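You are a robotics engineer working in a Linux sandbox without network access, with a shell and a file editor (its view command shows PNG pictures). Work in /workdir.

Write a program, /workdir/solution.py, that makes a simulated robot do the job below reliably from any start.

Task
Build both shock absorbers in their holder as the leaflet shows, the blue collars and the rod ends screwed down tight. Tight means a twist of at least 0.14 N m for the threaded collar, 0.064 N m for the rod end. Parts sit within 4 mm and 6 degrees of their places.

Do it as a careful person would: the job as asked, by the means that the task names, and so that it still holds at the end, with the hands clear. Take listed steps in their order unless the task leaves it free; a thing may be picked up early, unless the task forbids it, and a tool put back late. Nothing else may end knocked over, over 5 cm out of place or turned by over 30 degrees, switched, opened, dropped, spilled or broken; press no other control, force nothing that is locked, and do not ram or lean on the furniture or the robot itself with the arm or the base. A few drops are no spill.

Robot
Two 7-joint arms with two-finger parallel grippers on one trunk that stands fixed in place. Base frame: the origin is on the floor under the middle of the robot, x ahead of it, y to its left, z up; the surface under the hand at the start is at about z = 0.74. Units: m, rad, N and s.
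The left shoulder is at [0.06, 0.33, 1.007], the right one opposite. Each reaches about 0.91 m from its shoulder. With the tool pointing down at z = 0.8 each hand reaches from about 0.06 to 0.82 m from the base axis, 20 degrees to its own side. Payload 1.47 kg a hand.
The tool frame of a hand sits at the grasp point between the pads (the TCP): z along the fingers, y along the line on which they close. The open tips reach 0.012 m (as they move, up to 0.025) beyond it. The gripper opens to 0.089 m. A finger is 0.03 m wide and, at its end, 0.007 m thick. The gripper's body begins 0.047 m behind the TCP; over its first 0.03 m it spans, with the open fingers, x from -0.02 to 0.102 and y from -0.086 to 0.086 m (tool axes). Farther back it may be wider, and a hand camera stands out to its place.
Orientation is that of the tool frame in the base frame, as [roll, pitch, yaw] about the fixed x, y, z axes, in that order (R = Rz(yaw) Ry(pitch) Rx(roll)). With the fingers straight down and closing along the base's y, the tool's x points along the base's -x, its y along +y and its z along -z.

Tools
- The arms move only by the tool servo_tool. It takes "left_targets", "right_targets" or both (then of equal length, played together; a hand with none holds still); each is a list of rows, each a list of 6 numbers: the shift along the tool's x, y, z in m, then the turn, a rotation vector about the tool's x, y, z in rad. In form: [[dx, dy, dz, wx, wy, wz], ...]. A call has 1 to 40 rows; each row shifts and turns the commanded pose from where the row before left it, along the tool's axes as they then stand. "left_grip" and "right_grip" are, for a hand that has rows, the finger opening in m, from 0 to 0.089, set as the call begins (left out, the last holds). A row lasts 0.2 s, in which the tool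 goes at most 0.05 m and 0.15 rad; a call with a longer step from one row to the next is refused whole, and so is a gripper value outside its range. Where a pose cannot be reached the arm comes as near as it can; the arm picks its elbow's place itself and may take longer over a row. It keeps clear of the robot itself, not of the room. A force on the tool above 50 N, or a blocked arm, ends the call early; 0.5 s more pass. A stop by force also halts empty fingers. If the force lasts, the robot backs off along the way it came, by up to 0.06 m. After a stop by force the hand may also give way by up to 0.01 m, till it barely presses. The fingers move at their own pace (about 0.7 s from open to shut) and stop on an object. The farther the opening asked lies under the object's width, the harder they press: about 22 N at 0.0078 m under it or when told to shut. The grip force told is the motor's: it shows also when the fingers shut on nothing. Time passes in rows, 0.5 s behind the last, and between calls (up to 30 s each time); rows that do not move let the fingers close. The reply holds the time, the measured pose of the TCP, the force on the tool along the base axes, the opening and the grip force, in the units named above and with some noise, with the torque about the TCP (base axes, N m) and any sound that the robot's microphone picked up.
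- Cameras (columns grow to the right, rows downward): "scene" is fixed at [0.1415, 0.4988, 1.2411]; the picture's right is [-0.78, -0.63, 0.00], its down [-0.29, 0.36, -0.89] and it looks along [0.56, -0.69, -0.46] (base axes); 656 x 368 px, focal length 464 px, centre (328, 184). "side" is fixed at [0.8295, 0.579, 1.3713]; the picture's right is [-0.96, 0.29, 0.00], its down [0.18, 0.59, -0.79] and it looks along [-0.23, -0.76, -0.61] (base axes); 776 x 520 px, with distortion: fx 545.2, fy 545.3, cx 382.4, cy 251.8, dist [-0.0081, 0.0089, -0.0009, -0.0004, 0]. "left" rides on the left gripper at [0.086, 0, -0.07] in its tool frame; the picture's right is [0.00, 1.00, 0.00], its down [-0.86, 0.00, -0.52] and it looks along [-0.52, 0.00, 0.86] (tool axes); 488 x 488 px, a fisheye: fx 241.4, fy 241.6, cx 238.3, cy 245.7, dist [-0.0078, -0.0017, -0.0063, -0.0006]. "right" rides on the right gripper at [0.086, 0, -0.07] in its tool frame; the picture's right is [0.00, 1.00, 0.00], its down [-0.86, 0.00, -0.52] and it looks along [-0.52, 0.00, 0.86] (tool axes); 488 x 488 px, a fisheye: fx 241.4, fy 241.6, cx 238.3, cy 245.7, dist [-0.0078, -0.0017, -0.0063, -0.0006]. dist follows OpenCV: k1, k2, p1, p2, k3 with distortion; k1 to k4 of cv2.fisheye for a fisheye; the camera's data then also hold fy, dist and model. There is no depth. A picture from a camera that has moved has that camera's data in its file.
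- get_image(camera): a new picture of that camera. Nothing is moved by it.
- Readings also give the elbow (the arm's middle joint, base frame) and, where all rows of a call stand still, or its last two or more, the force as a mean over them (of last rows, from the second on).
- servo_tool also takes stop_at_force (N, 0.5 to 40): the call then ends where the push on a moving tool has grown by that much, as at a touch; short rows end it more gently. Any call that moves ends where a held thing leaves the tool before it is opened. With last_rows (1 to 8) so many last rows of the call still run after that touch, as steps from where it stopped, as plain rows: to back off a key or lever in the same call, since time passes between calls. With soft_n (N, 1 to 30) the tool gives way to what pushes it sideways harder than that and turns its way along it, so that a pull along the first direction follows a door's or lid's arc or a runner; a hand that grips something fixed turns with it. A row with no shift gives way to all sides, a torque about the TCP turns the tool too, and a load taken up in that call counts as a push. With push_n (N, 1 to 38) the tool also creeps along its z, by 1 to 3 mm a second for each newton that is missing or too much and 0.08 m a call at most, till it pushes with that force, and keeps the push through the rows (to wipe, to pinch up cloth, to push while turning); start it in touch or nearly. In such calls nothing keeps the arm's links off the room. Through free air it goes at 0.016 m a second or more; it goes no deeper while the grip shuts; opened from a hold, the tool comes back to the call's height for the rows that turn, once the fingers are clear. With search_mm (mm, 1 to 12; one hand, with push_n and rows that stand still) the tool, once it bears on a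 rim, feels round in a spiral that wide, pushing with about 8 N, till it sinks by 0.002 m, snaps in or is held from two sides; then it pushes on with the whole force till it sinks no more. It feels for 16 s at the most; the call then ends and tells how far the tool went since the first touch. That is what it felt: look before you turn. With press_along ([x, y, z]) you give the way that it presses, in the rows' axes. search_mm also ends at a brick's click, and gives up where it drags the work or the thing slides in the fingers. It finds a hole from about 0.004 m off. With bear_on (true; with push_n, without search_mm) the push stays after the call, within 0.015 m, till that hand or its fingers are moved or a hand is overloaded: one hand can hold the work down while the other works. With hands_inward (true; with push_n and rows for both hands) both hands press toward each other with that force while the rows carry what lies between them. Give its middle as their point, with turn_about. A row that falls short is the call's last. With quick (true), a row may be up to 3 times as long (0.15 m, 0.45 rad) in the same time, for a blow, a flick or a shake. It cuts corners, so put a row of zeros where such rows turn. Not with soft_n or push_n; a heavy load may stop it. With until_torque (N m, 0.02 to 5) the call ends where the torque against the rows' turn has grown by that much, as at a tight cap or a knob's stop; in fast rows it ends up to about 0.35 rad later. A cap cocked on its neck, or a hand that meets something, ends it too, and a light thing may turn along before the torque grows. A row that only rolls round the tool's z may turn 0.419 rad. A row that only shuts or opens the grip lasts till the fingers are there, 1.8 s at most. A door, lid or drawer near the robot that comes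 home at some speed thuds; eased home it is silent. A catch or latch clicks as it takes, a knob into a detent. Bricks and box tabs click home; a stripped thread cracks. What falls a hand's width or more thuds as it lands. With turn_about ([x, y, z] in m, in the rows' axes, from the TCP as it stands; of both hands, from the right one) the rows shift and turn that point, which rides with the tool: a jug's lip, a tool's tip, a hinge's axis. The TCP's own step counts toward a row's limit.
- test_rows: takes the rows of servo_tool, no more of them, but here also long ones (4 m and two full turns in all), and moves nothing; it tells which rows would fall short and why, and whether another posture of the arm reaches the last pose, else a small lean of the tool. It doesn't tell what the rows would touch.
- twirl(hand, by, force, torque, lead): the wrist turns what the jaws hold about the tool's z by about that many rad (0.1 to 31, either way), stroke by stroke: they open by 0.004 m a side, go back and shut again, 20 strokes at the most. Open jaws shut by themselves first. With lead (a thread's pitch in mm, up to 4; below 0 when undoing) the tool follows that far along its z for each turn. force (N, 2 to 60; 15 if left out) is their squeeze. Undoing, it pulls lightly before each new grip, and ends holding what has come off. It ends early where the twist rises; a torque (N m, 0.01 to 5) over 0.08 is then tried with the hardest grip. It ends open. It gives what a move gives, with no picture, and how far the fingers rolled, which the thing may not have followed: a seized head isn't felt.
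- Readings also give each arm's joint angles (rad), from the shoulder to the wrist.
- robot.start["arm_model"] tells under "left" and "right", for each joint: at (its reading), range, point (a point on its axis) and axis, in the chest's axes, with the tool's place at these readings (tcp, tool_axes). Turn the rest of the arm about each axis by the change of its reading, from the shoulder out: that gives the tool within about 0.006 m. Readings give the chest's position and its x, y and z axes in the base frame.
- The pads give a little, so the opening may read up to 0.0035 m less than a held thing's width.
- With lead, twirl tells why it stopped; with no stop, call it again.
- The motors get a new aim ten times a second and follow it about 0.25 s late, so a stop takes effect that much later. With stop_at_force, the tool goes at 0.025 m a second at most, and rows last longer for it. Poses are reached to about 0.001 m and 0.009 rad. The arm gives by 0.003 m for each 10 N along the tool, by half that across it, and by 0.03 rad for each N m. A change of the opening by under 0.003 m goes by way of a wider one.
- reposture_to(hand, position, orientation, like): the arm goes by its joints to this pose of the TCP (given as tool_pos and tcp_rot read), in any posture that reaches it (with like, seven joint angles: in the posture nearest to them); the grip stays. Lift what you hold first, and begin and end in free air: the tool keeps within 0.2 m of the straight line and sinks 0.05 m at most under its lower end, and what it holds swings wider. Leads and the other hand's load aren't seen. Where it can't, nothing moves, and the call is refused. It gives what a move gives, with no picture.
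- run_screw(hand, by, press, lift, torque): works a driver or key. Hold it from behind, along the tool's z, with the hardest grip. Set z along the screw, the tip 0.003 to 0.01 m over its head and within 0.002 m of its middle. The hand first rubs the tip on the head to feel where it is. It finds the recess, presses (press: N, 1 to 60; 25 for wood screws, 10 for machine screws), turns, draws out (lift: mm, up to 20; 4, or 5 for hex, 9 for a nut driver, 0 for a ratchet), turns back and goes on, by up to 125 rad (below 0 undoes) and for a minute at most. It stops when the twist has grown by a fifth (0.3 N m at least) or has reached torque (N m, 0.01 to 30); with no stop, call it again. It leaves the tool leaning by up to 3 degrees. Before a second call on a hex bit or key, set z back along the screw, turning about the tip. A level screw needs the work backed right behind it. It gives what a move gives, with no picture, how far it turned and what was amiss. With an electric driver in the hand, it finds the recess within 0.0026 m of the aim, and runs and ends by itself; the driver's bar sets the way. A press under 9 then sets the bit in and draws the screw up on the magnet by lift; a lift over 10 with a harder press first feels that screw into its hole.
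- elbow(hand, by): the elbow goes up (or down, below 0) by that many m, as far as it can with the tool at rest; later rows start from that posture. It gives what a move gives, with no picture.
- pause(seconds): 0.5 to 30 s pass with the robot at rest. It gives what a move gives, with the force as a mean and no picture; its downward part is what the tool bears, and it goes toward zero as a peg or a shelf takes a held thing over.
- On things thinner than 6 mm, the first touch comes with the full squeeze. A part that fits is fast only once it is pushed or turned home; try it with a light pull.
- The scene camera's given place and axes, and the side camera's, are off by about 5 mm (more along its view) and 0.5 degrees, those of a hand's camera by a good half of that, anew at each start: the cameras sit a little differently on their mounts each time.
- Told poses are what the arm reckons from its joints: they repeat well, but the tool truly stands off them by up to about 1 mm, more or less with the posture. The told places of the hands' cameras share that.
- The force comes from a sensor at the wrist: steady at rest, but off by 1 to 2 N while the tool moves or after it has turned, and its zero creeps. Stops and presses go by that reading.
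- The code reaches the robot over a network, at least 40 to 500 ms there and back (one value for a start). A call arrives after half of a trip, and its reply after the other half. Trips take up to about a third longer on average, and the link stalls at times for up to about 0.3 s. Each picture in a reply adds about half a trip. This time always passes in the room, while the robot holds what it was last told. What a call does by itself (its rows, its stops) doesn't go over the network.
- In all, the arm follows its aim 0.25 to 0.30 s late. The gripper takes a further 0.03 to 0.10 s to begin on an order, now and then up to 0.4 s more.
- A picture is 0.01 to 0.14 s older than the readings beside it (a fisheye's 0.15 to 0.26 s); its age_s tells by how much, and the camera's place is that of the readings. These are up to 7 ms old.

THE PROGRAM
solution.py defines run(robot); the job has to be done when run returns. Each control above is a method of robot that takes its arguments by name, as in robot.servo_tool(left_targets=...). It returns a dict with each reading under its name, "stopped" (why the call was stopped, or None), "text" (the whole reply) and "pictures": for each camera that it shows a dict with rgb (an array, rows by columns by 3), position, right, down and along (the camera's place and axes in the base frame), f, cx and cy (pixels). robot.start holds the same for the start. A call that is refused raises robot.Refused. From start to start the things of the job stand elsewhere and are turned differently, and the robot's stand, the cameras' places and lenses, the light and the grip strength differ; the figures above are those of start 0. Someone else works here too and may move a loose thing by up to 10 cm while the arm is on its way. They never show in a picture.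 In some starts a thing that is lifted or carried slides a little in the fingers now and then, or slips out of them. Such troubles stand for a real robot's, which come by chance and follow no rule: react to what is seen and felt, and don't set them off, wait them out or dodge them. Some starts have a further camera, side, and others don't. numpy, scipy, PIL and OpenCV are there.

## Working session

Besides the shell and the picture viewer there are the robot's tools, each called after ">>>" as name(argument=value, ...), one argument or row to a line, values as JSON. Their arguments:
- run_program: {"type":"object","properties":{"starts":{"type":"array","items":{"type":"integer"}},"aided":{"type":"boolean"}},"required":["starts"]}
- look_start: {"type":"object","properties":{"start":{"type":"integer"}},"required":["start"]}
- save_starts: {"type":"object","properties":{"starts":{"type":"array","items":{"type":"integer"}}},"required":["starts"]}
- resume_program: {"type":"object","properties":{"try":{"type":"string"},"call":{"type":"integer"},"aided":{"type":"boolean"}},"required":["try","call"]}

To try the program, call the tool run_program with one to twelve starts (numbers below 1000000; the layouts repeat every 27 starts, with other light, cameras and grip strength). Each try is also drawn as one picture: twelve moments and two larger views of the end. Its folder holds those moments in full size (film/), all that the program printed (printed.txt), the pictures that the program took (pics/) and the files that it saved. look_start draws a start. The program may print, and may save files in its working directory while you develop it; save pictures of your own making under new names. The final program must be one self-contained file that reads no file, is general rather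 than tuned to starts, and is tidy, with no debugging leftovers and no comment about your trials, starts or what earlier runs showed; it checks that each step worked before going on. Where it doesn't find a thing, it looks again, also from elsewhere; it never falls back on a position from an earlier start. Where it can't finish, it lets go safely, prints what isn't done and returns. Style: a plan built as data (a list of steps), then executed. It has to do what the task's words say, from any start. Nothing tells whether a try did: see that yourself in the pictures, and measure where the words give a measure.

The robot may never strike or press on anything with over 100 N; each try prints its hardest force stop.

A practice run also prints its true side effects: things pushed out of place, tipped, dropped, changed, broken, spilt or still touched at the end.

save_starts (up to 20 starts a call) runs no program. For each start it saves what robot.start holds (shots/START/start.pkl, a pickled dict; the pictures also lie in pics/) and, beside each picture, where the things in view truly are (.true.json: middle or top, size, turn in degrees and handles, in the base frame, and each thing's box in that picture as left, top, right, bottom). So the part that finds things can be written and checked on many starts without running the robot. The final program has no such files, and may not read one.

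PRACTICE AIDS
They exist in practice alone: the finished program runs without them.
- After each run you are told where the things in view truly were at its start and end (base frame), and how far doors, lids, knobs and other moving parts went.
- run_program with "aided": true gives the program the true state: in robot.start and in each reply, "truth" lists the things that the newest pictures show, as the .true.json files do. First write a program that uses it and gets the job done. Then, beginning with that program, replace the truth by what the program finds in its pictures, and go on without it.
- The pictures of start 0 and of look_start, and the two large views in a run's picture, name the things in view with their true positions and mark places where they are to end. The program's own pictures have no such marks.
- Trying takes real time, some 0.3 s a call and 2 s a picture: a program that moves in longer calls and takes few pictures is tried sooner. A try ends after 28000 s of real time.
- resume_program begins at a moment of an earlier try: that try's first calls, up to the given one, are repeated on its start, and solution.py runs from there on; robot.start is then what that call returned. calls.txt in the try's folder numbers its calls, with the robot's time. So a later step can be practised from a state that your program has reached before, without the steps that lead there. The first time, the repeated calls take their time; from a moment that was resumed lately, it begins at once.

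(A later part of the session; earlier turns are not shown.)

View /workdir/tmp/a.png

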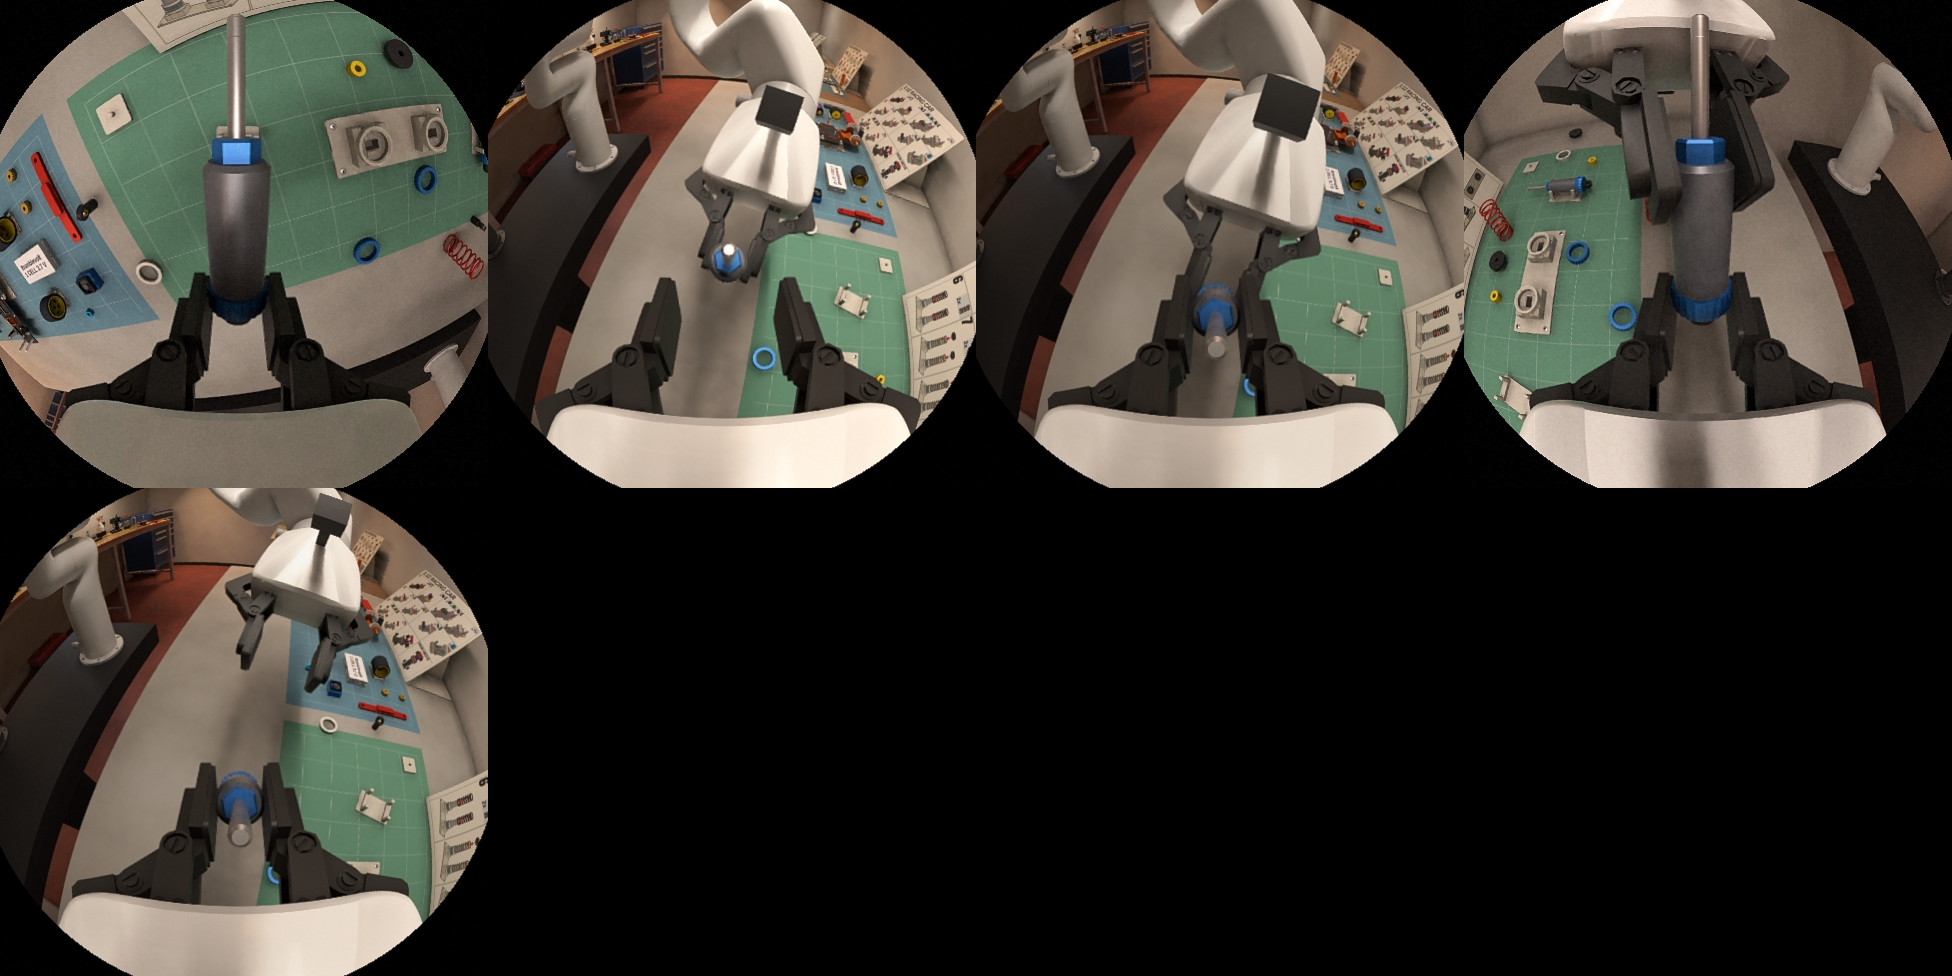

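```bash
cd /workdir && ls -la . src dev tmp runs && wc -l src/*.py dev/*.py
```

```text
.:
total 72
drwxr-xr-x  9 agent agent  4096 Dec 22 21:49 .
drwxr-xr-x 22 root  root   4096 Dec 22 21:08 ..
drwxr-xr-x  2 agent agent  4096 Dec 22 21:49 dev
drwxr-xr-x  2 agent agent  4096 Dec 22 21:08 pics
-rwxr-xr-x  1 agent agent   120 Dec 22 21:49 py
drwxr-xr-x  9 agent agent  4096 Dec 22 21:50 runs
drwxr-xr-x 42 agent agent  4096 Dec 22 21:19 shots
-rw-r--r--  1 agent agent 26256 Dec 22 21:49 solution.py
drwxr-xr-x  2 agent agent  4096 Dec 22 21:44 src
drwxr-xr-x  3 agent agent  4096 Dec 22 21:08 start0
drwxr-xr-x  2 agent agent  4096 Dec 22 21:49 tmp

dev:
total 48
drwxr-xr-x 2 agent agent 4096 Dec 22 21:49 .
drwxr-xr-x 9 agent agent 4096 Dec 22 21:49 ..
-rw-r--r-- 1 agent agent 2925 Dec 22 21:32 ba.py
-rw-r--r-- 1 agent agent 3044 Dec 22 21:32 cam.py
-rw-r--r-- 1 agent agent 1117 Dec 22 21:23 e1.py
-rw-r--r-- 1 agent agent 1653 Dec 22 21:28 e2.py
-rw-r--r-- 1 agent agent 1616 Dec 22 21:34 e3.py
-rw-r--r-- 1 agent agent 2488 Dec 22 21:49 e4.py
-rw-r--r-- 1 agent agent 2038 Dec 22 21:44 hook.py
-rw-r--r-- 1 agent agent 2146 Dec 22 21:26 kin0.py
-rw-r--r-- 1 agent agent 2027 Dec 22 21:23 lib0.py
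-rw-r--r-- 1 agent agent 1476 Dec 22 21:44 tools.py

runs:
total 36
drwxr-xr-x 9 agent agent 4096 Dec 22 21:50 .
drwxr-xr-x 9 agent agent 4096 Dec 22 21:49 ..
drwxr-xr-x 3 agent agent 4096 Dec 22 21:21 003_start1
drwxr-xr-x 4 agent agent 4096 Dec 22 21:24 004_start0
drwxr-xr-x 4 agent agent 4096 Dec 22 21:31 005_start0
drwxr-xr-x 4 agent agent 4096 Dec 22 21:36 006_start0
drwxr-xr-x 4 agent agent 4096 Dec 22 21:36 006_start1
drwxr-xr-x 4 agent agent 4096 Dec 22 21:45 007_start0
drwxr-xr-x 4 agent agent 4096 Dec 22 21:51 008_start0

src:
total 40
drwxr-xr-x 2 agent agent 4096 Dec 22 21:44 .
drwxr-xr-x 9 agent agent 4096 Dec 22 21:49 ..
-rw-r--r-- 1 agent agent 2811 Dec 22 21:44 a_head.py
-rw-r--r-- 1 agent agent 1247 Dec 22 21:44 b_parts.py
-rw-r--r-- 1 agent agent 8675 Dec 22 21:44 c_vision.py
-rw-r--r-- 1 agent agent 8997 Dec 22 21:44 e_arm.py

tmp:
total 2568
drwxr-xr-x 2 agent agent    4096 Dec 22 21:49 .
drwxr-xr-x 9 agent agent    4096 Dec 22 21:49 ..
-rw-r--r-- 1 agent agent 1568831 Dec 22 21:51 a.png
-rw-r--r-- 1 agent agent 1000168 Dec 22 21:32 b.png
-rw-r--r-- 1 agent agent     216 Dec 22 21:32 cal0r.npy
-rw-r--r-- 1 agent agent    4895 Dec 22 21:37 k.py
-rw-r--r-- 1 agent agent   21730 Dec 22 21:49 sol.py
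-rw-r--r-- 1 agent agent     809 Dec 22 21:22 stats_layout.py
-rw-r--r-- 1 agent agent     706 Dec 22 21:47 t.py
  102 src/a_head.py
   32 src/b_parts.py
  175 src/c_vision.py
  204 src/e_arm.py
   48 dev/ba.py
   63 dev/cam.py
   24 dev/e1.py
   24 dev/e2.py
   26 dev/e3.py
   36 dev/e4.py
   29 dev/hook.py
   39 dev/kin0.py
   43 dev/lib0.py
   26 dev/tools.py
  871 total
```

```bash
cd /workdir && cat src/a_head.py src/b_parts.py src/c_vision.py
```

```text
"""Builds two shock absorbers in their holder, in the order of the leaflet.

The hand cameras find the holder and the parts. A body is passed from one hand to the other
to stand it up; the other parts are gripped with the hand leaning, so that the rod passes
between the palm and the camera. Lengths are in metres unless multiplied by MM.
"""
from dataclasses import dataclass, field
from functools import lru_cache

import cv2
import numpy as np
from scipy import ndimage
from scipy.optimize import least_squares
from scipy.spatial.transform import Rotation

MM = 0.001
DEG = np.pi / 180
X, Y, Z = np.eye(3)
TABLE = 0.74
HANDS = ("left", "right")


class Trouble(Exception):
    """A step did not work out."""


# ---------------------------------------------------------------- geometry

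def unit(vectors):
    return vectors / (np.linalg.norm(vectors, axis=-1, keepdims=True) + 1e-12)


def frame(position=(0, 0, 0), rotation=None):
    """A pose as a 4x4 matrix."""
    pose = np.eye(4)
    pose[:3, 3] = position
    if rotation is not None:
        pose[:3, :3] = rotation
    return pose


def turn(vector):
    return Rotation.from_rotvec(vector).as_matrix()


def rotvec(rotation):
    return Rotation.from_matrix(rotation).as_rotvec()


def inverse(pose):
    return frame(-pose[:3, 3] @ pose[:3, :3], pose[:3, :3].T)


def apply(pose, points):
    return np.asarray(points) @ pose[:3, :3].T + pose[:3, 3]


def shifted(pose, by):
    return frame(by) @ pose


def swung(pose, centre, vector):
    """The pose turned by a rotation vector about a point."""
    return frame(centre, turn(vector)) @ frame(-np.asarray(centre)) @ pose


def between(start, end, stride, sweep):
    """Evenly spaced poses after start up to end, at most stride (m) and sweep (rad) apart."""
    shift = end[:3, 3] - start[:3, 3]
    spin = rotvec(end[:3, :3] @ start[:3, :3].T)
    count = int(np.ceil(max(np.linalg.norm(shift) / stride, np.linalg.norm(spin) / sweep, 1e-9)))
    return [frame(start[:3, 3] + shift * k / count, turn(spin * k / count) @ start[:3, :3])
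            for k in range(1, count + 1)]


def heading(vector):
    return np.arctan2(vector[1], vector[0])


def level(angle):
    return np.array([np.cos(angle), np.sin(angle), 0.0])


def wrapped(angle, period=2 * np.pi):
    return (angle + period / 2) % period - period / 2


def apart(a, b):
    """Distance seen from above."""
    return np.hypot(a[0] - b[0], a[1] - b[1])


def attitude(azimuth, lean):
    """Tool axes with the camera toward the azimuth and the fingers leaning that way."""
    return turn(azimuth * Z) @ turn(-lean * Y) @ np.diag([1.0, -1.0, -1.0])


def tip_reach(opening):
    """How far the fingertips stand beyond the TCP; they swing on 55 mm links."""
    return np.sqrt(0.055 ** 2 - (opening / 2 - 0.009) ** 2) - 0.0298


# ---------------------------------------------------------------- the parts

@dataclass(frozen=True)
class Drum:
    """A cylinder on a part's z axis, in mm, and the tone in which it stands out."""
    tone: str
    radius: float
    foot: float
    top: float
    bore: float = 0.0


@dataclass(frozen=True)
class Kind:
    """A sort of part. grip_at is the height of the fingertips over its foot."""
    name: str
    drums: tuple
    width: float
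    height: float
    grip_at: float


BODY = Kind("shock body", (Drum("", 7, 0, 13), Drum("blue", 13.7, 13, 25), Drum("", 12, 25, 80),
                           Drum("blue", 8, 81, 89), Drum("", 3, 89, 134)), 24 * MM, 134 * MM, 55 * MM)
COLLAR = Kind("threaded collar", (Drum("blue", 16.7, 0, 9, 12.2),), 33.5 * MM, 9 * MM, 1 * MM)
SPACER = Kind("preload spacer", (Drum("white", 16.5, 0, 8, 12.3),), 33 * MM, 8 * MM, 1 * MM)
BUMP = Kind("bump stop", (Drum("yellow", 7.6, 0, 12, 3.3),), 15 * MM, 12 * MM, 1.5 * MM)
SPRING = Kind("coil spring", (Drum("red", 15.3, 0, 75, 12.6),), 30.5 * MM, 75 * MM, 48 * MM)
CUP = Kind("spring cup", (Drum("", 12, 0, 5), Drum("dark", 16.5, 5, 13)), 33 * MM, 13 * MM, 4.5 * MM)
ROD_END = Kind("rod end", (Drum("dark", 6.3, 0, 16),), 12.6 * MM, 33 * MM, 5 * MM)


# ---------------------------------------------------------------- pictures

TONES = {"blue": (-1, 0, 1), "yellow": (0.5, 0.5, -1), "red": (1, -1, 0), "dark": (-0.2, -0.6, -0.2),
         "white": (0.8, 0, 0.2), "plate": (1, -1, 0)}


class View:
    """A fisheye picture with the place of its camera, corrected by how it sits on its mount."""

    def __init__(self, picture, lens, mount, opening):
        self.rgb = np.asarray(picture["rgb"], np.float32)
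        self.focal = np.array([picture["f"], picture.get("fy", picture["f"])])
        self.centre = np.array([picture["cx"], picture["cy"]])
        self.dist = np.asarray(picture["dist"], float)
        self.told = camera_pose(picture)
        self.tool = self.told @ inverse(lens)
        self.remount(mount)
        self.clear = self.unhidden(opening)

    def remount(self, mount):
        self.pose = self.told @ frame(mount[:3], turn(mount[3:6]))
        self.eye = self.pose[:3, 3]

    def project(self, points):
        local = (points - self.eye) @ self.pose[:3, :3]
        off_axis = np.hypot(local[..., 0], local[..., 1]) + 1e-12
        angle = np.arctan2(off_axis, local[..., 2])
        bent = angle * np.polyval([*self.dist[::-1], 1], np.minimum(angle, 1.3) ** 2)
        return local[..., :2] * (bent / off_axis)[..., None] * self.focal + self.centre

    def unhidden(self, opening):
        """1 where the picture shows the room, 0 on the hand itself and outside the lens."""
        mask = np.zeros(self.rgb.shape[:2], np.uint8)
        cv2.circle(mask, np.int32(self.centre), int(1.04 * self.focal[0]), 1, -1)
        for box in hand_boxes(opening)[:SEEN_BOXES]:
            pixels = self.project(apply(self.tool, box_points(box, 0.01)))
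            cv2.fillConvexPoly(mask, cv2.convexHull(np.int32(pixels.round())), 0)
        return np.float32(cv2.erode(mask, np.ones((5, 5), np.uint8), borderValue=0))

    def sees(self, points):
        return sample(self.clear, self.project(points)) > 0.99


def camera_pose(picture):
    axes = np.stack([picture[key] for key in ("right", "down", "along")], 1)
    return frame(picture["position"], Rotation.from_matrix(axes).as_matrix())


def sample(image, pixels):
    return ndimage.map_coordinates(image, [pixels[..., 1], pixels[..., 0]], order=1)


def across(view, points, tangents, reach):
    """Pixels of points on a curve, the curve's normals, and rows of pixels along these."""
    pixels = view.project(points)
    along = view.project(points + 0.1 * MM * tangents) - pixels
    normals = unit(np.stack([along[:, 1], -along[:, 0]], 1))
    offsets = np.arange(-reach - 2, reach + 2.01, 0.25)
    return pixels, normals, offsets, pixels[:, None] + offsets[:, None] * normals[:, None]


def peaks(response, offsets, reach):
    """Offset and strength of the best peak in each row, with a liking for near ones."""
    inner = response[:, 1:-1]
    crest = (inner > response[:, :-2]) & (inner >= response[:, 2:]) & (np.abs(offsets[1:-1]) <= reach)
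    best = np.argmax(inner * crest * np.exp(-0.5 * (offsets[1:-1] / reach) ** 2), 1)
    rows = np.arange(len(best))
    before, at, after = (response[rows, best + k] for k in range(3))
    fine = np.clip((before - after) / (before - 2 * at + after - 1e-9), -1, 1) * 0.125
    return offsets[best + 1] + fine, at * crest[rows, best]


# ---------------------------------------------------------------- fitting shapes to pictures

def drum_outline(drum, eye):
    """Points, tangents and outward directions of a drum's silhouette as seen from the eye."""
    points, tangents, outward = [], [], []
    for radius, side in ((drum.radius * MM, 1), (drum.bore * MM, -1)):
        if radius < 5 * MM:
            continue
        angles = np.linspace(0, 2 * np.pi, 48, endpoint=False)
        radial = np.stack([np.cos(angles), np.sin(angles), 0 * angles], 1)
        wall_seen = side * (radial @ eye - radius) > 0
        for height, face_seen in ((drum.top * MM, eye[2] > drum.top * MM),
                                  (drum.foot * MM, eye[2] < drum.foot * MM)):
            rim = radial[np.full(48, face_seen) if drum.tone == "white" else wall_seen != face_seen]
            points += list(rim * radius + height * Z)
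            tangents += list(np.cross(Z, rim))
            outward += list(side * rim + np.sign(height - (drum.foot + 0.1) * MM) * Z)
        distance = np.hypot(*eye[:2])
        if side > 0 and distance > 2 * radius and drum.tone not in ("red", "white"):
            for sign in (1, -1):
                out = level(heading(eye) + sign * np.arccos(radius / distance))
                for height in np.arange(drum.foot + 1, drum.top, 1.5) * MM:
                    points.append(out * radius + height * Z)
                    tangents.append(Z)
                    outward.append(out)
    return np.array([points, tangents, outward])


def hidden_by(drums, points, eye):
    way = points[:, None] + unit(eye - points)[:, None] * np.arange(1, 150, 1.5)[:, None] * MM
    radius, height = np.hypot(way[..., 0], way[..., 1]) / MM, way[..., 2] / MM
    hidden = np.zeros(len(points), bool)
    for drum in drums:
        hidden |= ((radius < drum.radius + 0.7) & (radius >= drum.bore - 0.7)
                   & (height > drum.foot - 0.5) & (height < drum.top + 0.5)).any(1)
    return hidden


def round_shape(drums):
    """The outline of a stack of drums: a function from the eye to pieces (tone, curve)."""
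    def outline(eye):
        pieces = []
        for drum in drums:
            if drum.tone:
                curve = drum_outline(drum, eye)
                others = [other for other in drums if other is not drum]
                pieces.append((drum.tone, curve[:, ~hidden_by(others, curve[0], eye)]))
        return pieces
    return outline


def find_edges(view, outline, pose, reach):
    """Model points in sight, their normals in the picture, the edges found there and their weights."""
    found = []
    for tone, (points, tangents, outward) in outline(apply(inverse(pose), view.eye)):
        points, tangents, outward = apply(pose, points), tangents @ pose[:3, :3].T, outward @ pose[:3, :3].T
        seen = view.sees(points)
        if seen.sum() < 3:
            continue
        points = points[seen]
        pixels, normals, offsets, rows = across(view, points, tangents[seen], reach)
        out = np.sign(((view.project(points + 0.1 * MM * outward[seen]) - pixels) * normals).sum(1))
        profile = sample(view.rgb @ np.float32(TONES[tone]), rows)
        fall = -4 * out[:, None] * ndimage.gaussian_filter1d(profile, 3, axis=1, order=1, mode="nearest")
        offset, strength = peaks(fall * sample(view.clear, rows), offsets, reach)
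        weight = np.clip(strength / max(np.percentile(strength, 60), 3.0), 0, 1) * (strength > 1.2)
        found.append(np.c_[points, normals, pixels + offset[:, None] * normals, weight])
    table = np.concatenate(found) if found else np.zeros((0, 8))
    return table[:, :3], table[:, 3:5], table[:, 5:7], table[:, 7]


def freedom(shifts=(), turns=()):
    """The ways in which a pose is in doubt, each scaled by how much."""
    return np.array([[*v, 0, 0, 0] for v in shifts] + [[0, 0, 0, *v] for v in turns])


def fit(views, outline, guess, doubt, reaches=(6, 4, 2.5, 2, 1.5)):
    """The pose near the guess whose outline lies on the pictures' edges, and the share that does."""
    amounts, pose, share = np.zeros(len(doubt)), guess, 0.0
    for reach in reaches:
        slopes, misses, weights = [], [], []
        for view in views:
            points, normals, edges, weight = find_edges(view, outline, pose, reach)
            pixels = view.project(points)
            moves = doubt[:, None, :3] + np.cross(doubt[:, None, 3:], points - pose[:3, 3])
            slopes.append(((view.project(points + 0.01 * moves) - pixels) * normals).sum(2).T / 0.01)
            misses.append(((edges - pixels) * normals).sum(1))
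            weights.append(weight)
        slopes, misses, weights = (np.concatenate(parts) for parts in (slopes, misses, weights))
        if len(misses) < 12:
            return pose, 0.0
        step = np.zeros(len(doubt))
        for scale in np.linspace(reach, 0.3 * reach, 5):
            trust = weights / (1 + ((misses - slopes @ step) / scale) ** 2) ** 2
            step = np.linalg.solve((slopes.T * trust) @ slopes + 3 * np.eye(len(doubt)),
                                   (slopes.T * trust) @ misses - 3 * amounts)
        amounts = amounts + step
        twist = amounts @ doubt
        pose = frame(guess[:3, 3] + twist[:3], turn(twist[3:]) @ guess[:3, :3])
        share = np.mean((np.abs(misses - slopes @ step) < 1.0) & (weights > 0.25))
    return pose, share
```

```bash
cd /workdir && cat src/e_arm.py dev/hook.py dev/tools.py dev/e4.py
```

```text
# ---------------------------------------------------------------- the hand's shape

SEEN_BOXES = 9


def hand_boxes(opening):
    """Boxes (x, y and z spans, tool axes) that cover the hand; its camera sees the first ones."""
    half, tip = opening / 2, tip_reach(opening)
    finger = [((-0.015, 0.015), (half, half + 0.007), (tip - 0.012, tip)),
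              ((-0.015, 0.015), (half, half + 0.014), (tip - 0.040, tip - 0.012)),
              ((-0.014, 0.014), (half, half + 0.022), (-0.047, tip - 0.040)),
              ((-0.007, 0.007), (half + 0.02, 0.057 + 0.66 * half), (-0.07, tip - 0.052))]
    mirrored = [(x, (-y[1], -y[0]), z) for x, y, z in finger]
    return finger + mirrored + [((-0.024, 0.031), (-0.053, 0.053), (-0.082, -0.047)),
                                ((-0.038, 0.038), (-0.055, 0.055), (-0.200, -0.082)),
                                ((-0.056, -0.03), (-0.018, 0.018), (-0.122, -0.082)),
                                ((0.072, 0.112), (-0.016, 0.016), (-0.100, -0.064))]


def box_points(box, spacing):
    """Points on the faces of a box."""
    axes = [np.linspace(low, high, int(np.ceil((high - low) / spacing)) + 1) for low, high in box]
    grid = np.stack(np.meshgrid(*axes, indexing="ij"), -1)
    face = np.ones(grid.shape[:3], bool)
    face[1:-1, 1:-1, 1:-1] = False
    return grid[face]


@lru_cache(maxsize=None)
def hand_points(opening_mm):
    boxes = hand_boxes(opening_mm * MM)
    return np.concatenate([box_points(box, 0.005 if box[2][1] > 0 else 0.012) for box in boxes])


# ---------------------------------------------------------------- the arms

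class Chain:
    """Kinematics of one arm."""

    def __init__(self, start, hand):
        model = start["arm_model"][hand]
        chest = frame(start["chest position"], np.transpose(start["chest axes"]))
        self.home = np.array(model["at"])
        self.low, self.high = np.array(model["range"]).T
        self.points = apply(chest, model["point"])
        self.axes = unit(np.array(model["axis"]) @ chest[:3, :3].T)
        self.tool = chest @ frame(model["tcp"], Rotation.from_matrix(np.transpose(model["tool_axes"])).as_matrix())
        self.cross = np.cross(np.eye(3), self.axes[:, None])
        self.shoulder = self.points[0]

    def forward(self, joints):
        """The tool's pose and each joint's point and axis."""
        change = (joints - self.home)[:, None, None]
        turns = np.eye(3) + np.sin(change) * self.cross + (1 - np.cos(change)) * self.cross @ self.cross
        rotation, shift = np.eye(3), np.zeros(3)
        points, axes = np.empty((7, 3)), np.empty((7, 3))
        for i in range(7):
            points[i], axes[i] = rotation @ self.points[i] + shift, rotation @ self.axes[i]
            rotation = rotation @ turns[i]
            shift = points[i] - rotation @ self.points[i]
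        return frame(shift, rotation) @ self.tool, points, axes

    def follow(self, joints, goal, rounds=8, raise_elbow=0):
        """The joints that reach the goal by the least change, or None."""
        for i in range(rounds):
            pose, points, axes = self.forward(joints)
            error = np.r_[goal[:3, 3] - pose[:3, 3], 0.3 * rotvec(goal[:3, :3] @ pose[:3, :3].T)]
            slopes = np.r_[np.cross(axes, pose[:3, 3] - points).T, 0.3 * axes.T]
            wish = -0.5 * joints[2] * np.eye(7)[2] * (i < raise_elbow)
            step = wish + slopes.T @ np.linalg.solve(slopes @ slopes.T + 1e-4 * np.eye(6), error - slopes @ wish)
            if np.linalg.norm(error) < 0.3 * MM and np.abs(step).max() < 0.02:
                return joints
            joints = np.clip(joints + step / max(1, np.abs(step).max() / 0.4), self.low + 0.08, self.high - 0.08)
        return None

    def posture(self, goal):
        """Joints for the goal with the elbow up, or None."""
        wrist = apply(goal, -0.247 * Z) - self.shoulder
        if np.linalg.norm(wrist) > 0.725:
            return None
        joints = np.array([np.sign(self.axes[0, 2]) * heading(wrist), 0.2, 0, 1.6, 0, 1.2, 0])
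        pose, _, axes = self.forward(joints)
        roll = np.arctan2(np.cross(pose[:3, 1], goal[:3, 1]) @ axes[6], pose[:3, 1] @ goal[:3, 1])
        joints[6] = np.clip(roll, -2.9, 2.9)
        return self.follow(joints, goal, rounds=40, raise_elbow=28)

    def track(self, joints, way):
        """The joints along straight lines through the poses, as the arm follows them, or None."""
        course, start = [joints], self.forward(joints)[0]
        for end in way:
            for pose in between(start, end, 0.03, 0.15):
                course.append(self.follow(course[-1], pose))
                if course[-1] is None:
                    return None
            start = end
        return course


class Link:
    """Calls to the robot, and its latest readings."""

    def __init__(self, robot):
        self.robot = robot
        self.readings = dict(robot.start)

    def __call__(self, control, **arguments):
        try:
            reply = getattr(self.robot, control)(**arguments)
        except self.robot.Refused as refusal:
            raise Trouble(f"{control} was refused: {refusal}") from refusal
        self.readings.update(reply)
        return reply


class Arm:
    """One arm with its gripper and camera. aim is the pose that it was last told to take."""

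    def __init__(self, link, hand):
        self.link, self.hand = link, hand
        self.side = 1 if hand == "left" else -1
        self.chain = Chain(link.readings, hand)
        self.aim = self.pose
        self.lens = inverse(self.pose) @ camera_pose(link.robot.start["pictures"][hand])
        self.mount = np.zeros(6)
        self.held = None
        self.grasp = None

    def reading(self, name):
        return np.array(self.link.readings[f"{self.hand}_{name}"], float)

    @property
    def pose(self):
        return frame(self.reading("tool_pos"), Rotation.from_euler("xyz", self.reading("tcp_rot")).as_matrix())

    @property
    def joints(self):
        return self.reading("joint angles")

    @property
    def opening(self):
        return float(self.reading("gripper_width"))

    @property
    def force(self):
        return self.reading("wrist_force")

    def glide(self, *way, stride=0.04, sweep=0.14, grip=None, rest=0, **options):
        """Goes through the poses in straight lines. Returns why it was stopped, or None."""
        poses = [self.aim]
        for goal in way:
            poses += between(poses[-1], goal, stride, sweep)
        poses += [poses[-1]] * rest
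        if grip is not None:
            options[f"{self.hand}_grip"] = float(np.clip(grip, 0, 0.089))
        for first in range(0, len(poses) - 1, 40):
            batch = poses[first:first + 41]
            steps = [inverse(a) @ b for a, b in zip(batch, batch[1:])]
            rows = [[*step[:3, 3].tolist(), *rotvec(step[:3, :3]).tolist()] for step in steps]
            stopped = self.link("servo_tool", **{f"{self.hand}_targets": rows}, **options)["stopped"]
            self.aim = batch[-1]
            if stopped:
                line = unit(batch[-1][:3, 3] - batch[0][:3, 3])
                self.aim = shifted(self.aim, line * (line @ (self.pose - self.aim)[:3, 3]))
            miss = inverse(self.aim) @ self.pose
            if np.linalg.norm(miss[:3, 3]) > 3 * MM or np.linalg.norm(rotvec(miss[:3, :3])) > 0.03:
                self.aim = self.pose
            if stopped:
                return stopped
        return None

    def move(self, *way, **options):
        """Like glide, through air that ought to be free."""
        stopped = self.glide(*way, **options)
        if stopped or (way and np.linalg.norm((self.pose - way[-1])[:3, 3]) > 5 * MM):
            raise Trouble(f"the {self.hand} hand did not get there: {stopped or 'it fell short'}")

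    def feel(self, by, force, stride=1.5 * MM):
        """Shifts until something pushes back. Returns whether something did."""
        return bool(self.glide(shifted(self.aim, by), stride=stride, stop_at_force=force))

    def grip(self, opening):
        self.glide(grip=opening, rest=1)

    def bring(self, point, goal):
        """Shifts until a point that rides with the tool is at the goal."""
        for _ in range(3):
            miss = goal - apply(self.pose, point)
            if np.hypot(*miss[:2]) < 0.55 * MM and abs(miss[2]) < 1.5 * MM:
                break
            self.move(shifted(self.aim, miss))

    def reposture(self, goal, joints):
        angles = Rotation.from_matrix(goal[:3, :3]).as_euler("xyz")
        stopped = self.link("reposture_to", hand=self.hand, position=goal[:3, 3].tolist(),
                            orientation=angles.tolist(), like=joints.tolist())["stopped"]
        self.aim = self.pose
        if stopped:
            raise Trouble(f"the {self.hand} arm was stopped: {stopped}")

    def look(self):
        picture = self.link("get_image", camera=self.hand)["pictures"][self.hand]
        return View(picture, self.lens, self.mount, self.opening)



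# ---- development hook
import pickle,sys,time as _time,os
class Rec:
    def __init__(s,robot,start=None):
        s._r=robot; s.Refused=robot.Refused; s.start=start or robot.start; s.n=0; s.f=open('calls.log','w',buffering=1); s.pk=open('calls.pkl','wb'); s.t0=_time.time(); s.last=robot.start
        pickle.dump(('start',{},s.start),s.pk)
    def __getattr__(s,name):
        def call(**k):
            s.n+=1
            try: r=getattr(s._r,name)(**k)
            except s.Refused as e:
                print(s.n,name,'REFUSED',e,file=s.f); raise
            pickle.dump((name,k,r),s.pk); s.pk.flush(); s.last=r
            h=k.get('hand') or ('left' if 'left_targets' in k else 'right')
            o={a:(len(b) if a.endswith('targets') else (round(b,4) if isinstance(b,float) else b)) for a,b in k.items() if a not in('like','position','orientation','hand')}
            o=' '.join(f"{a.replace('left_','').replace('right_','').replace('targets','n')}={b}" for a,b in o.items())
            if 'clock' in r:
                Rm=Rotation.from_euler('xyz',r[h+'_tcp_rot']).as_matrix()
                print(f"{s.n} t{r['clock']} {name[:5]} {h[0]} {o} p{[round(v*1000,1) for v in r[h+'_tool_pos']]} az{np.degrees(np.arctan2(Rm[0,1],-Rm[1,1])):.1f} l{np.degrees(np.arccos(-Rm[2,2])):.1f} F{r[h+'_wrist_force']} T{r[h+'_wrist_torque']} w{r[h+'_gripper_width']*1000:.1f}/{r[h+'_finger_force']}".replace(', ',','),
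                      *[f'{a}={b}' for a,b in r.items() if b and not a.startswith(('left','right','chest','text','pictures','truth','clock','stopped in'))],file=s.f)
            else: print(s.n,name,o,file=s.f)
            return r
        return call
    def note(s,*a): print('#',*a,file=s.f)
    def truth(s,*names):
        for t in s.last.get('truth',[]):
            if any(n in t['name'] for n in names): s.note('TRUE',t['name'],t['centre'],t['yaw'],t['tilt'],t['foot_top_z'])
def fmt(pose): return str((pose[:3,3]*1000).round(1).tolist())+' z'+str(pose[:3,2].round(3).tolist())+f' yaw{heading(pose[:3,0])/DEG:.1f}'
import sys,pickle,glob,importlib.util
sys.path.insert(0,'/workdir/dev')
from cam import sheet
import numpy as np,cv2
def lib():
    import types
    m=types.ModuleType('sol'); sys.modules['sol']=m
    src=''.join(open(f).read() for f in sorted(glob.glob('/workdir/src/*.py')))
    open('/workdir/tmp/sol.py','w').write(src)
    exec(compile(src,'/workdir/tmp/sol.py','exec'),m.__dict__); return m
def calls(run):
    out=[]; f=open(glob.glob(f'/workdir/runs/{run}*/calls.pkl')[0] if '_' not in run else f'/workdir/runs/{run}/calls.pkl','rb')
    while True:
        try: out.append(pickle.load(f))
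        except Exception: return out
def fmt(pose): return str((pose[:3,3]*1000).round(1).tolist())+' z'+str(pose[:3,2].round(3).tolist())+f' yaw{np.degrees(np.arctan2(pose[1,0],pose[0,0])):.1f}'
def overlay(S,view,outline,pose,size=400,gain=1.3,pad=12,reach=1.5,text=''):
    pts,n,e,w=S.find_edges(view,outline,pose,reach); uv=view.project(pts)
    if len(uv)==0: uv=view.project(pose[None,:3,3]); e=uv; w=[0]; pad=40
    c=(uv.min(0)+uv.max(0))/2; k=size/((uv.max(0)-uv.min(0)).max()+2*pad)
    M=np.array([[k,0,size/2-k*c[0]],[0,k,size/2-k*c[1]]])
    im=cv2.warpAffine(np.uint8(255*np.clip(view.rgb/255,0,1)**(1/gain)),M,(size,size),flags=cv2.INTER_CUBIC)
    for a,b,ww in zip(uv,e,w):
        cv2.circle(im,np.int32((M@[*a,1]).round()),1,(0,255,0) if ww>0.25 and np.linalg.norm(a-b)<1 else (255,0,255),-1)
    cv2.putText(im,text,(2,12),0,0.45,(255,255,0))
    return im
def grasp_pose(kind,az,lean,opening=None):
    R=attitude(az,lean); ahead=min(0.015,0.0012/max(np.tan(lean),1e-6))+(0.003 if kind.height>0.03 and lean>0.1 else 0)
    corner=kind.grip_at*Z-ahead*level(az)
    return frame(corner-R@[-0.015,0,tip_reach(kind.width)],R)
def run(robot):
    r=Rec(robot); link=Link(r); L,R=Arm(link,'left'),Arm(link,'right')
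    R.mount=np.load('/workdir/tmp/cal0r.npy')[:6]
    def rep(a,g): a.reposture(g,a.chain.posture(g))
    rep(R,frame([0.42,-0.25,1.0],attitude(0,0)))
    ax=level(-20*DEG); body=frame(np.array([0.711,0.054,0.762])-0.067*ax,np.stack([Z,np.cross(ax,Z),ax],1))
    give=frame([0.015,0,0.0105],attitude(np.pi,90*DEG))
    g=body@give; r.note(fmt(g))
    rep(L,shifted(g,0.1*Z)); L.move(shifted(g,0.05*Z),grip=0.05); L.look()
    L.feel(-0.05*Z,5,0.005); L.grip(0); L.move(shifted(g,0.12*Z)); L.look(); r.truth('body')
    take=grasp_pose(BODY,20*DEG,40*DEG)
    zl,zr=give[:3,2],take[:3,2]; B=np.stack([unit(zl+zr),unit(zr-zl),np.cross(unit(zl+zr),unit(zr-zl))],1)
    ph=-20*DEG; b=np.array([np.sin(ph),0,-np.cos(ph)]); W=np.stack([b,Y,np.cross(b,Y)],1)
    meet=frame([0.48,0,0.90],W@B.T)
    r.note(L.chain.posture(meet@give),R.chain.posture(meet@take))
    rep(L,meet@give); rep(R,meet@take@frame(-0.10*Z)); R.move(meet@take@frame(-0.045*Z),grip=0.05)
    v=R.look(); r.truth('body'); shape=round_shape(BODY.drums)
    est=L.pose@inverse(give)
    seen,share=fit([v],shape,est,freedom(3*MM*np.eye(3),2*DEG*est[:3,:2].T)); r.note(fmt(est),fmt(seen),share)
    R.move(seen@take@frame(-0.03*Z)); R.feel(0.03*R.aim[:3,2],5,0.005); R.grip(0); R.look(); L.look(); L.grip(0.05); L.move(L.aim@frame(-0.1*Z))
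    v=R.look(); r.truth('body')
    rep(L,frame([0.45,0.1,0.95],attitude(-35*DEG,70*DEG)))
    goal=frame([0.6806,-0.1510,0.747]); rep(R,shifted(goal@take,0.09*Z))
    R.move(shifted(goal@take,0.035*Z-0.04*X)); v=R.look(); r.truth('body')
    est=v.tool@inverse(take)
    seen,share=fit([v],shape,est,freedom(2*MM*np.eye(3),2*DEG*est[:3,:2].T)); r.note(fmt(est),fmt(seen),share)
    held=inverse(v.tool)@seen
    R.move(shifted(goal@inverse(held),0.028*Z)); R.bring(held[:3,3],goal[:3,3]+0.028*Z); L.look()
    R.feel(-0.035*Z,6); R.glide(rest=2); L.look(); r.truth('body'); r.note(fmt(R.pose@held))
    R.feel(-0.008*Z,12,0.001); R.glide(rest=2); L.look(); r.truth('body'); r.note(fmt(R.pose@held))
    R.feel(0.002*Z,25,0.001)
    R.grip(0.045); R.move(shifted(R.aim,0.1*Z-0.03*level(20*DEG))); R.look(); L.look(); r.truth('body')
```

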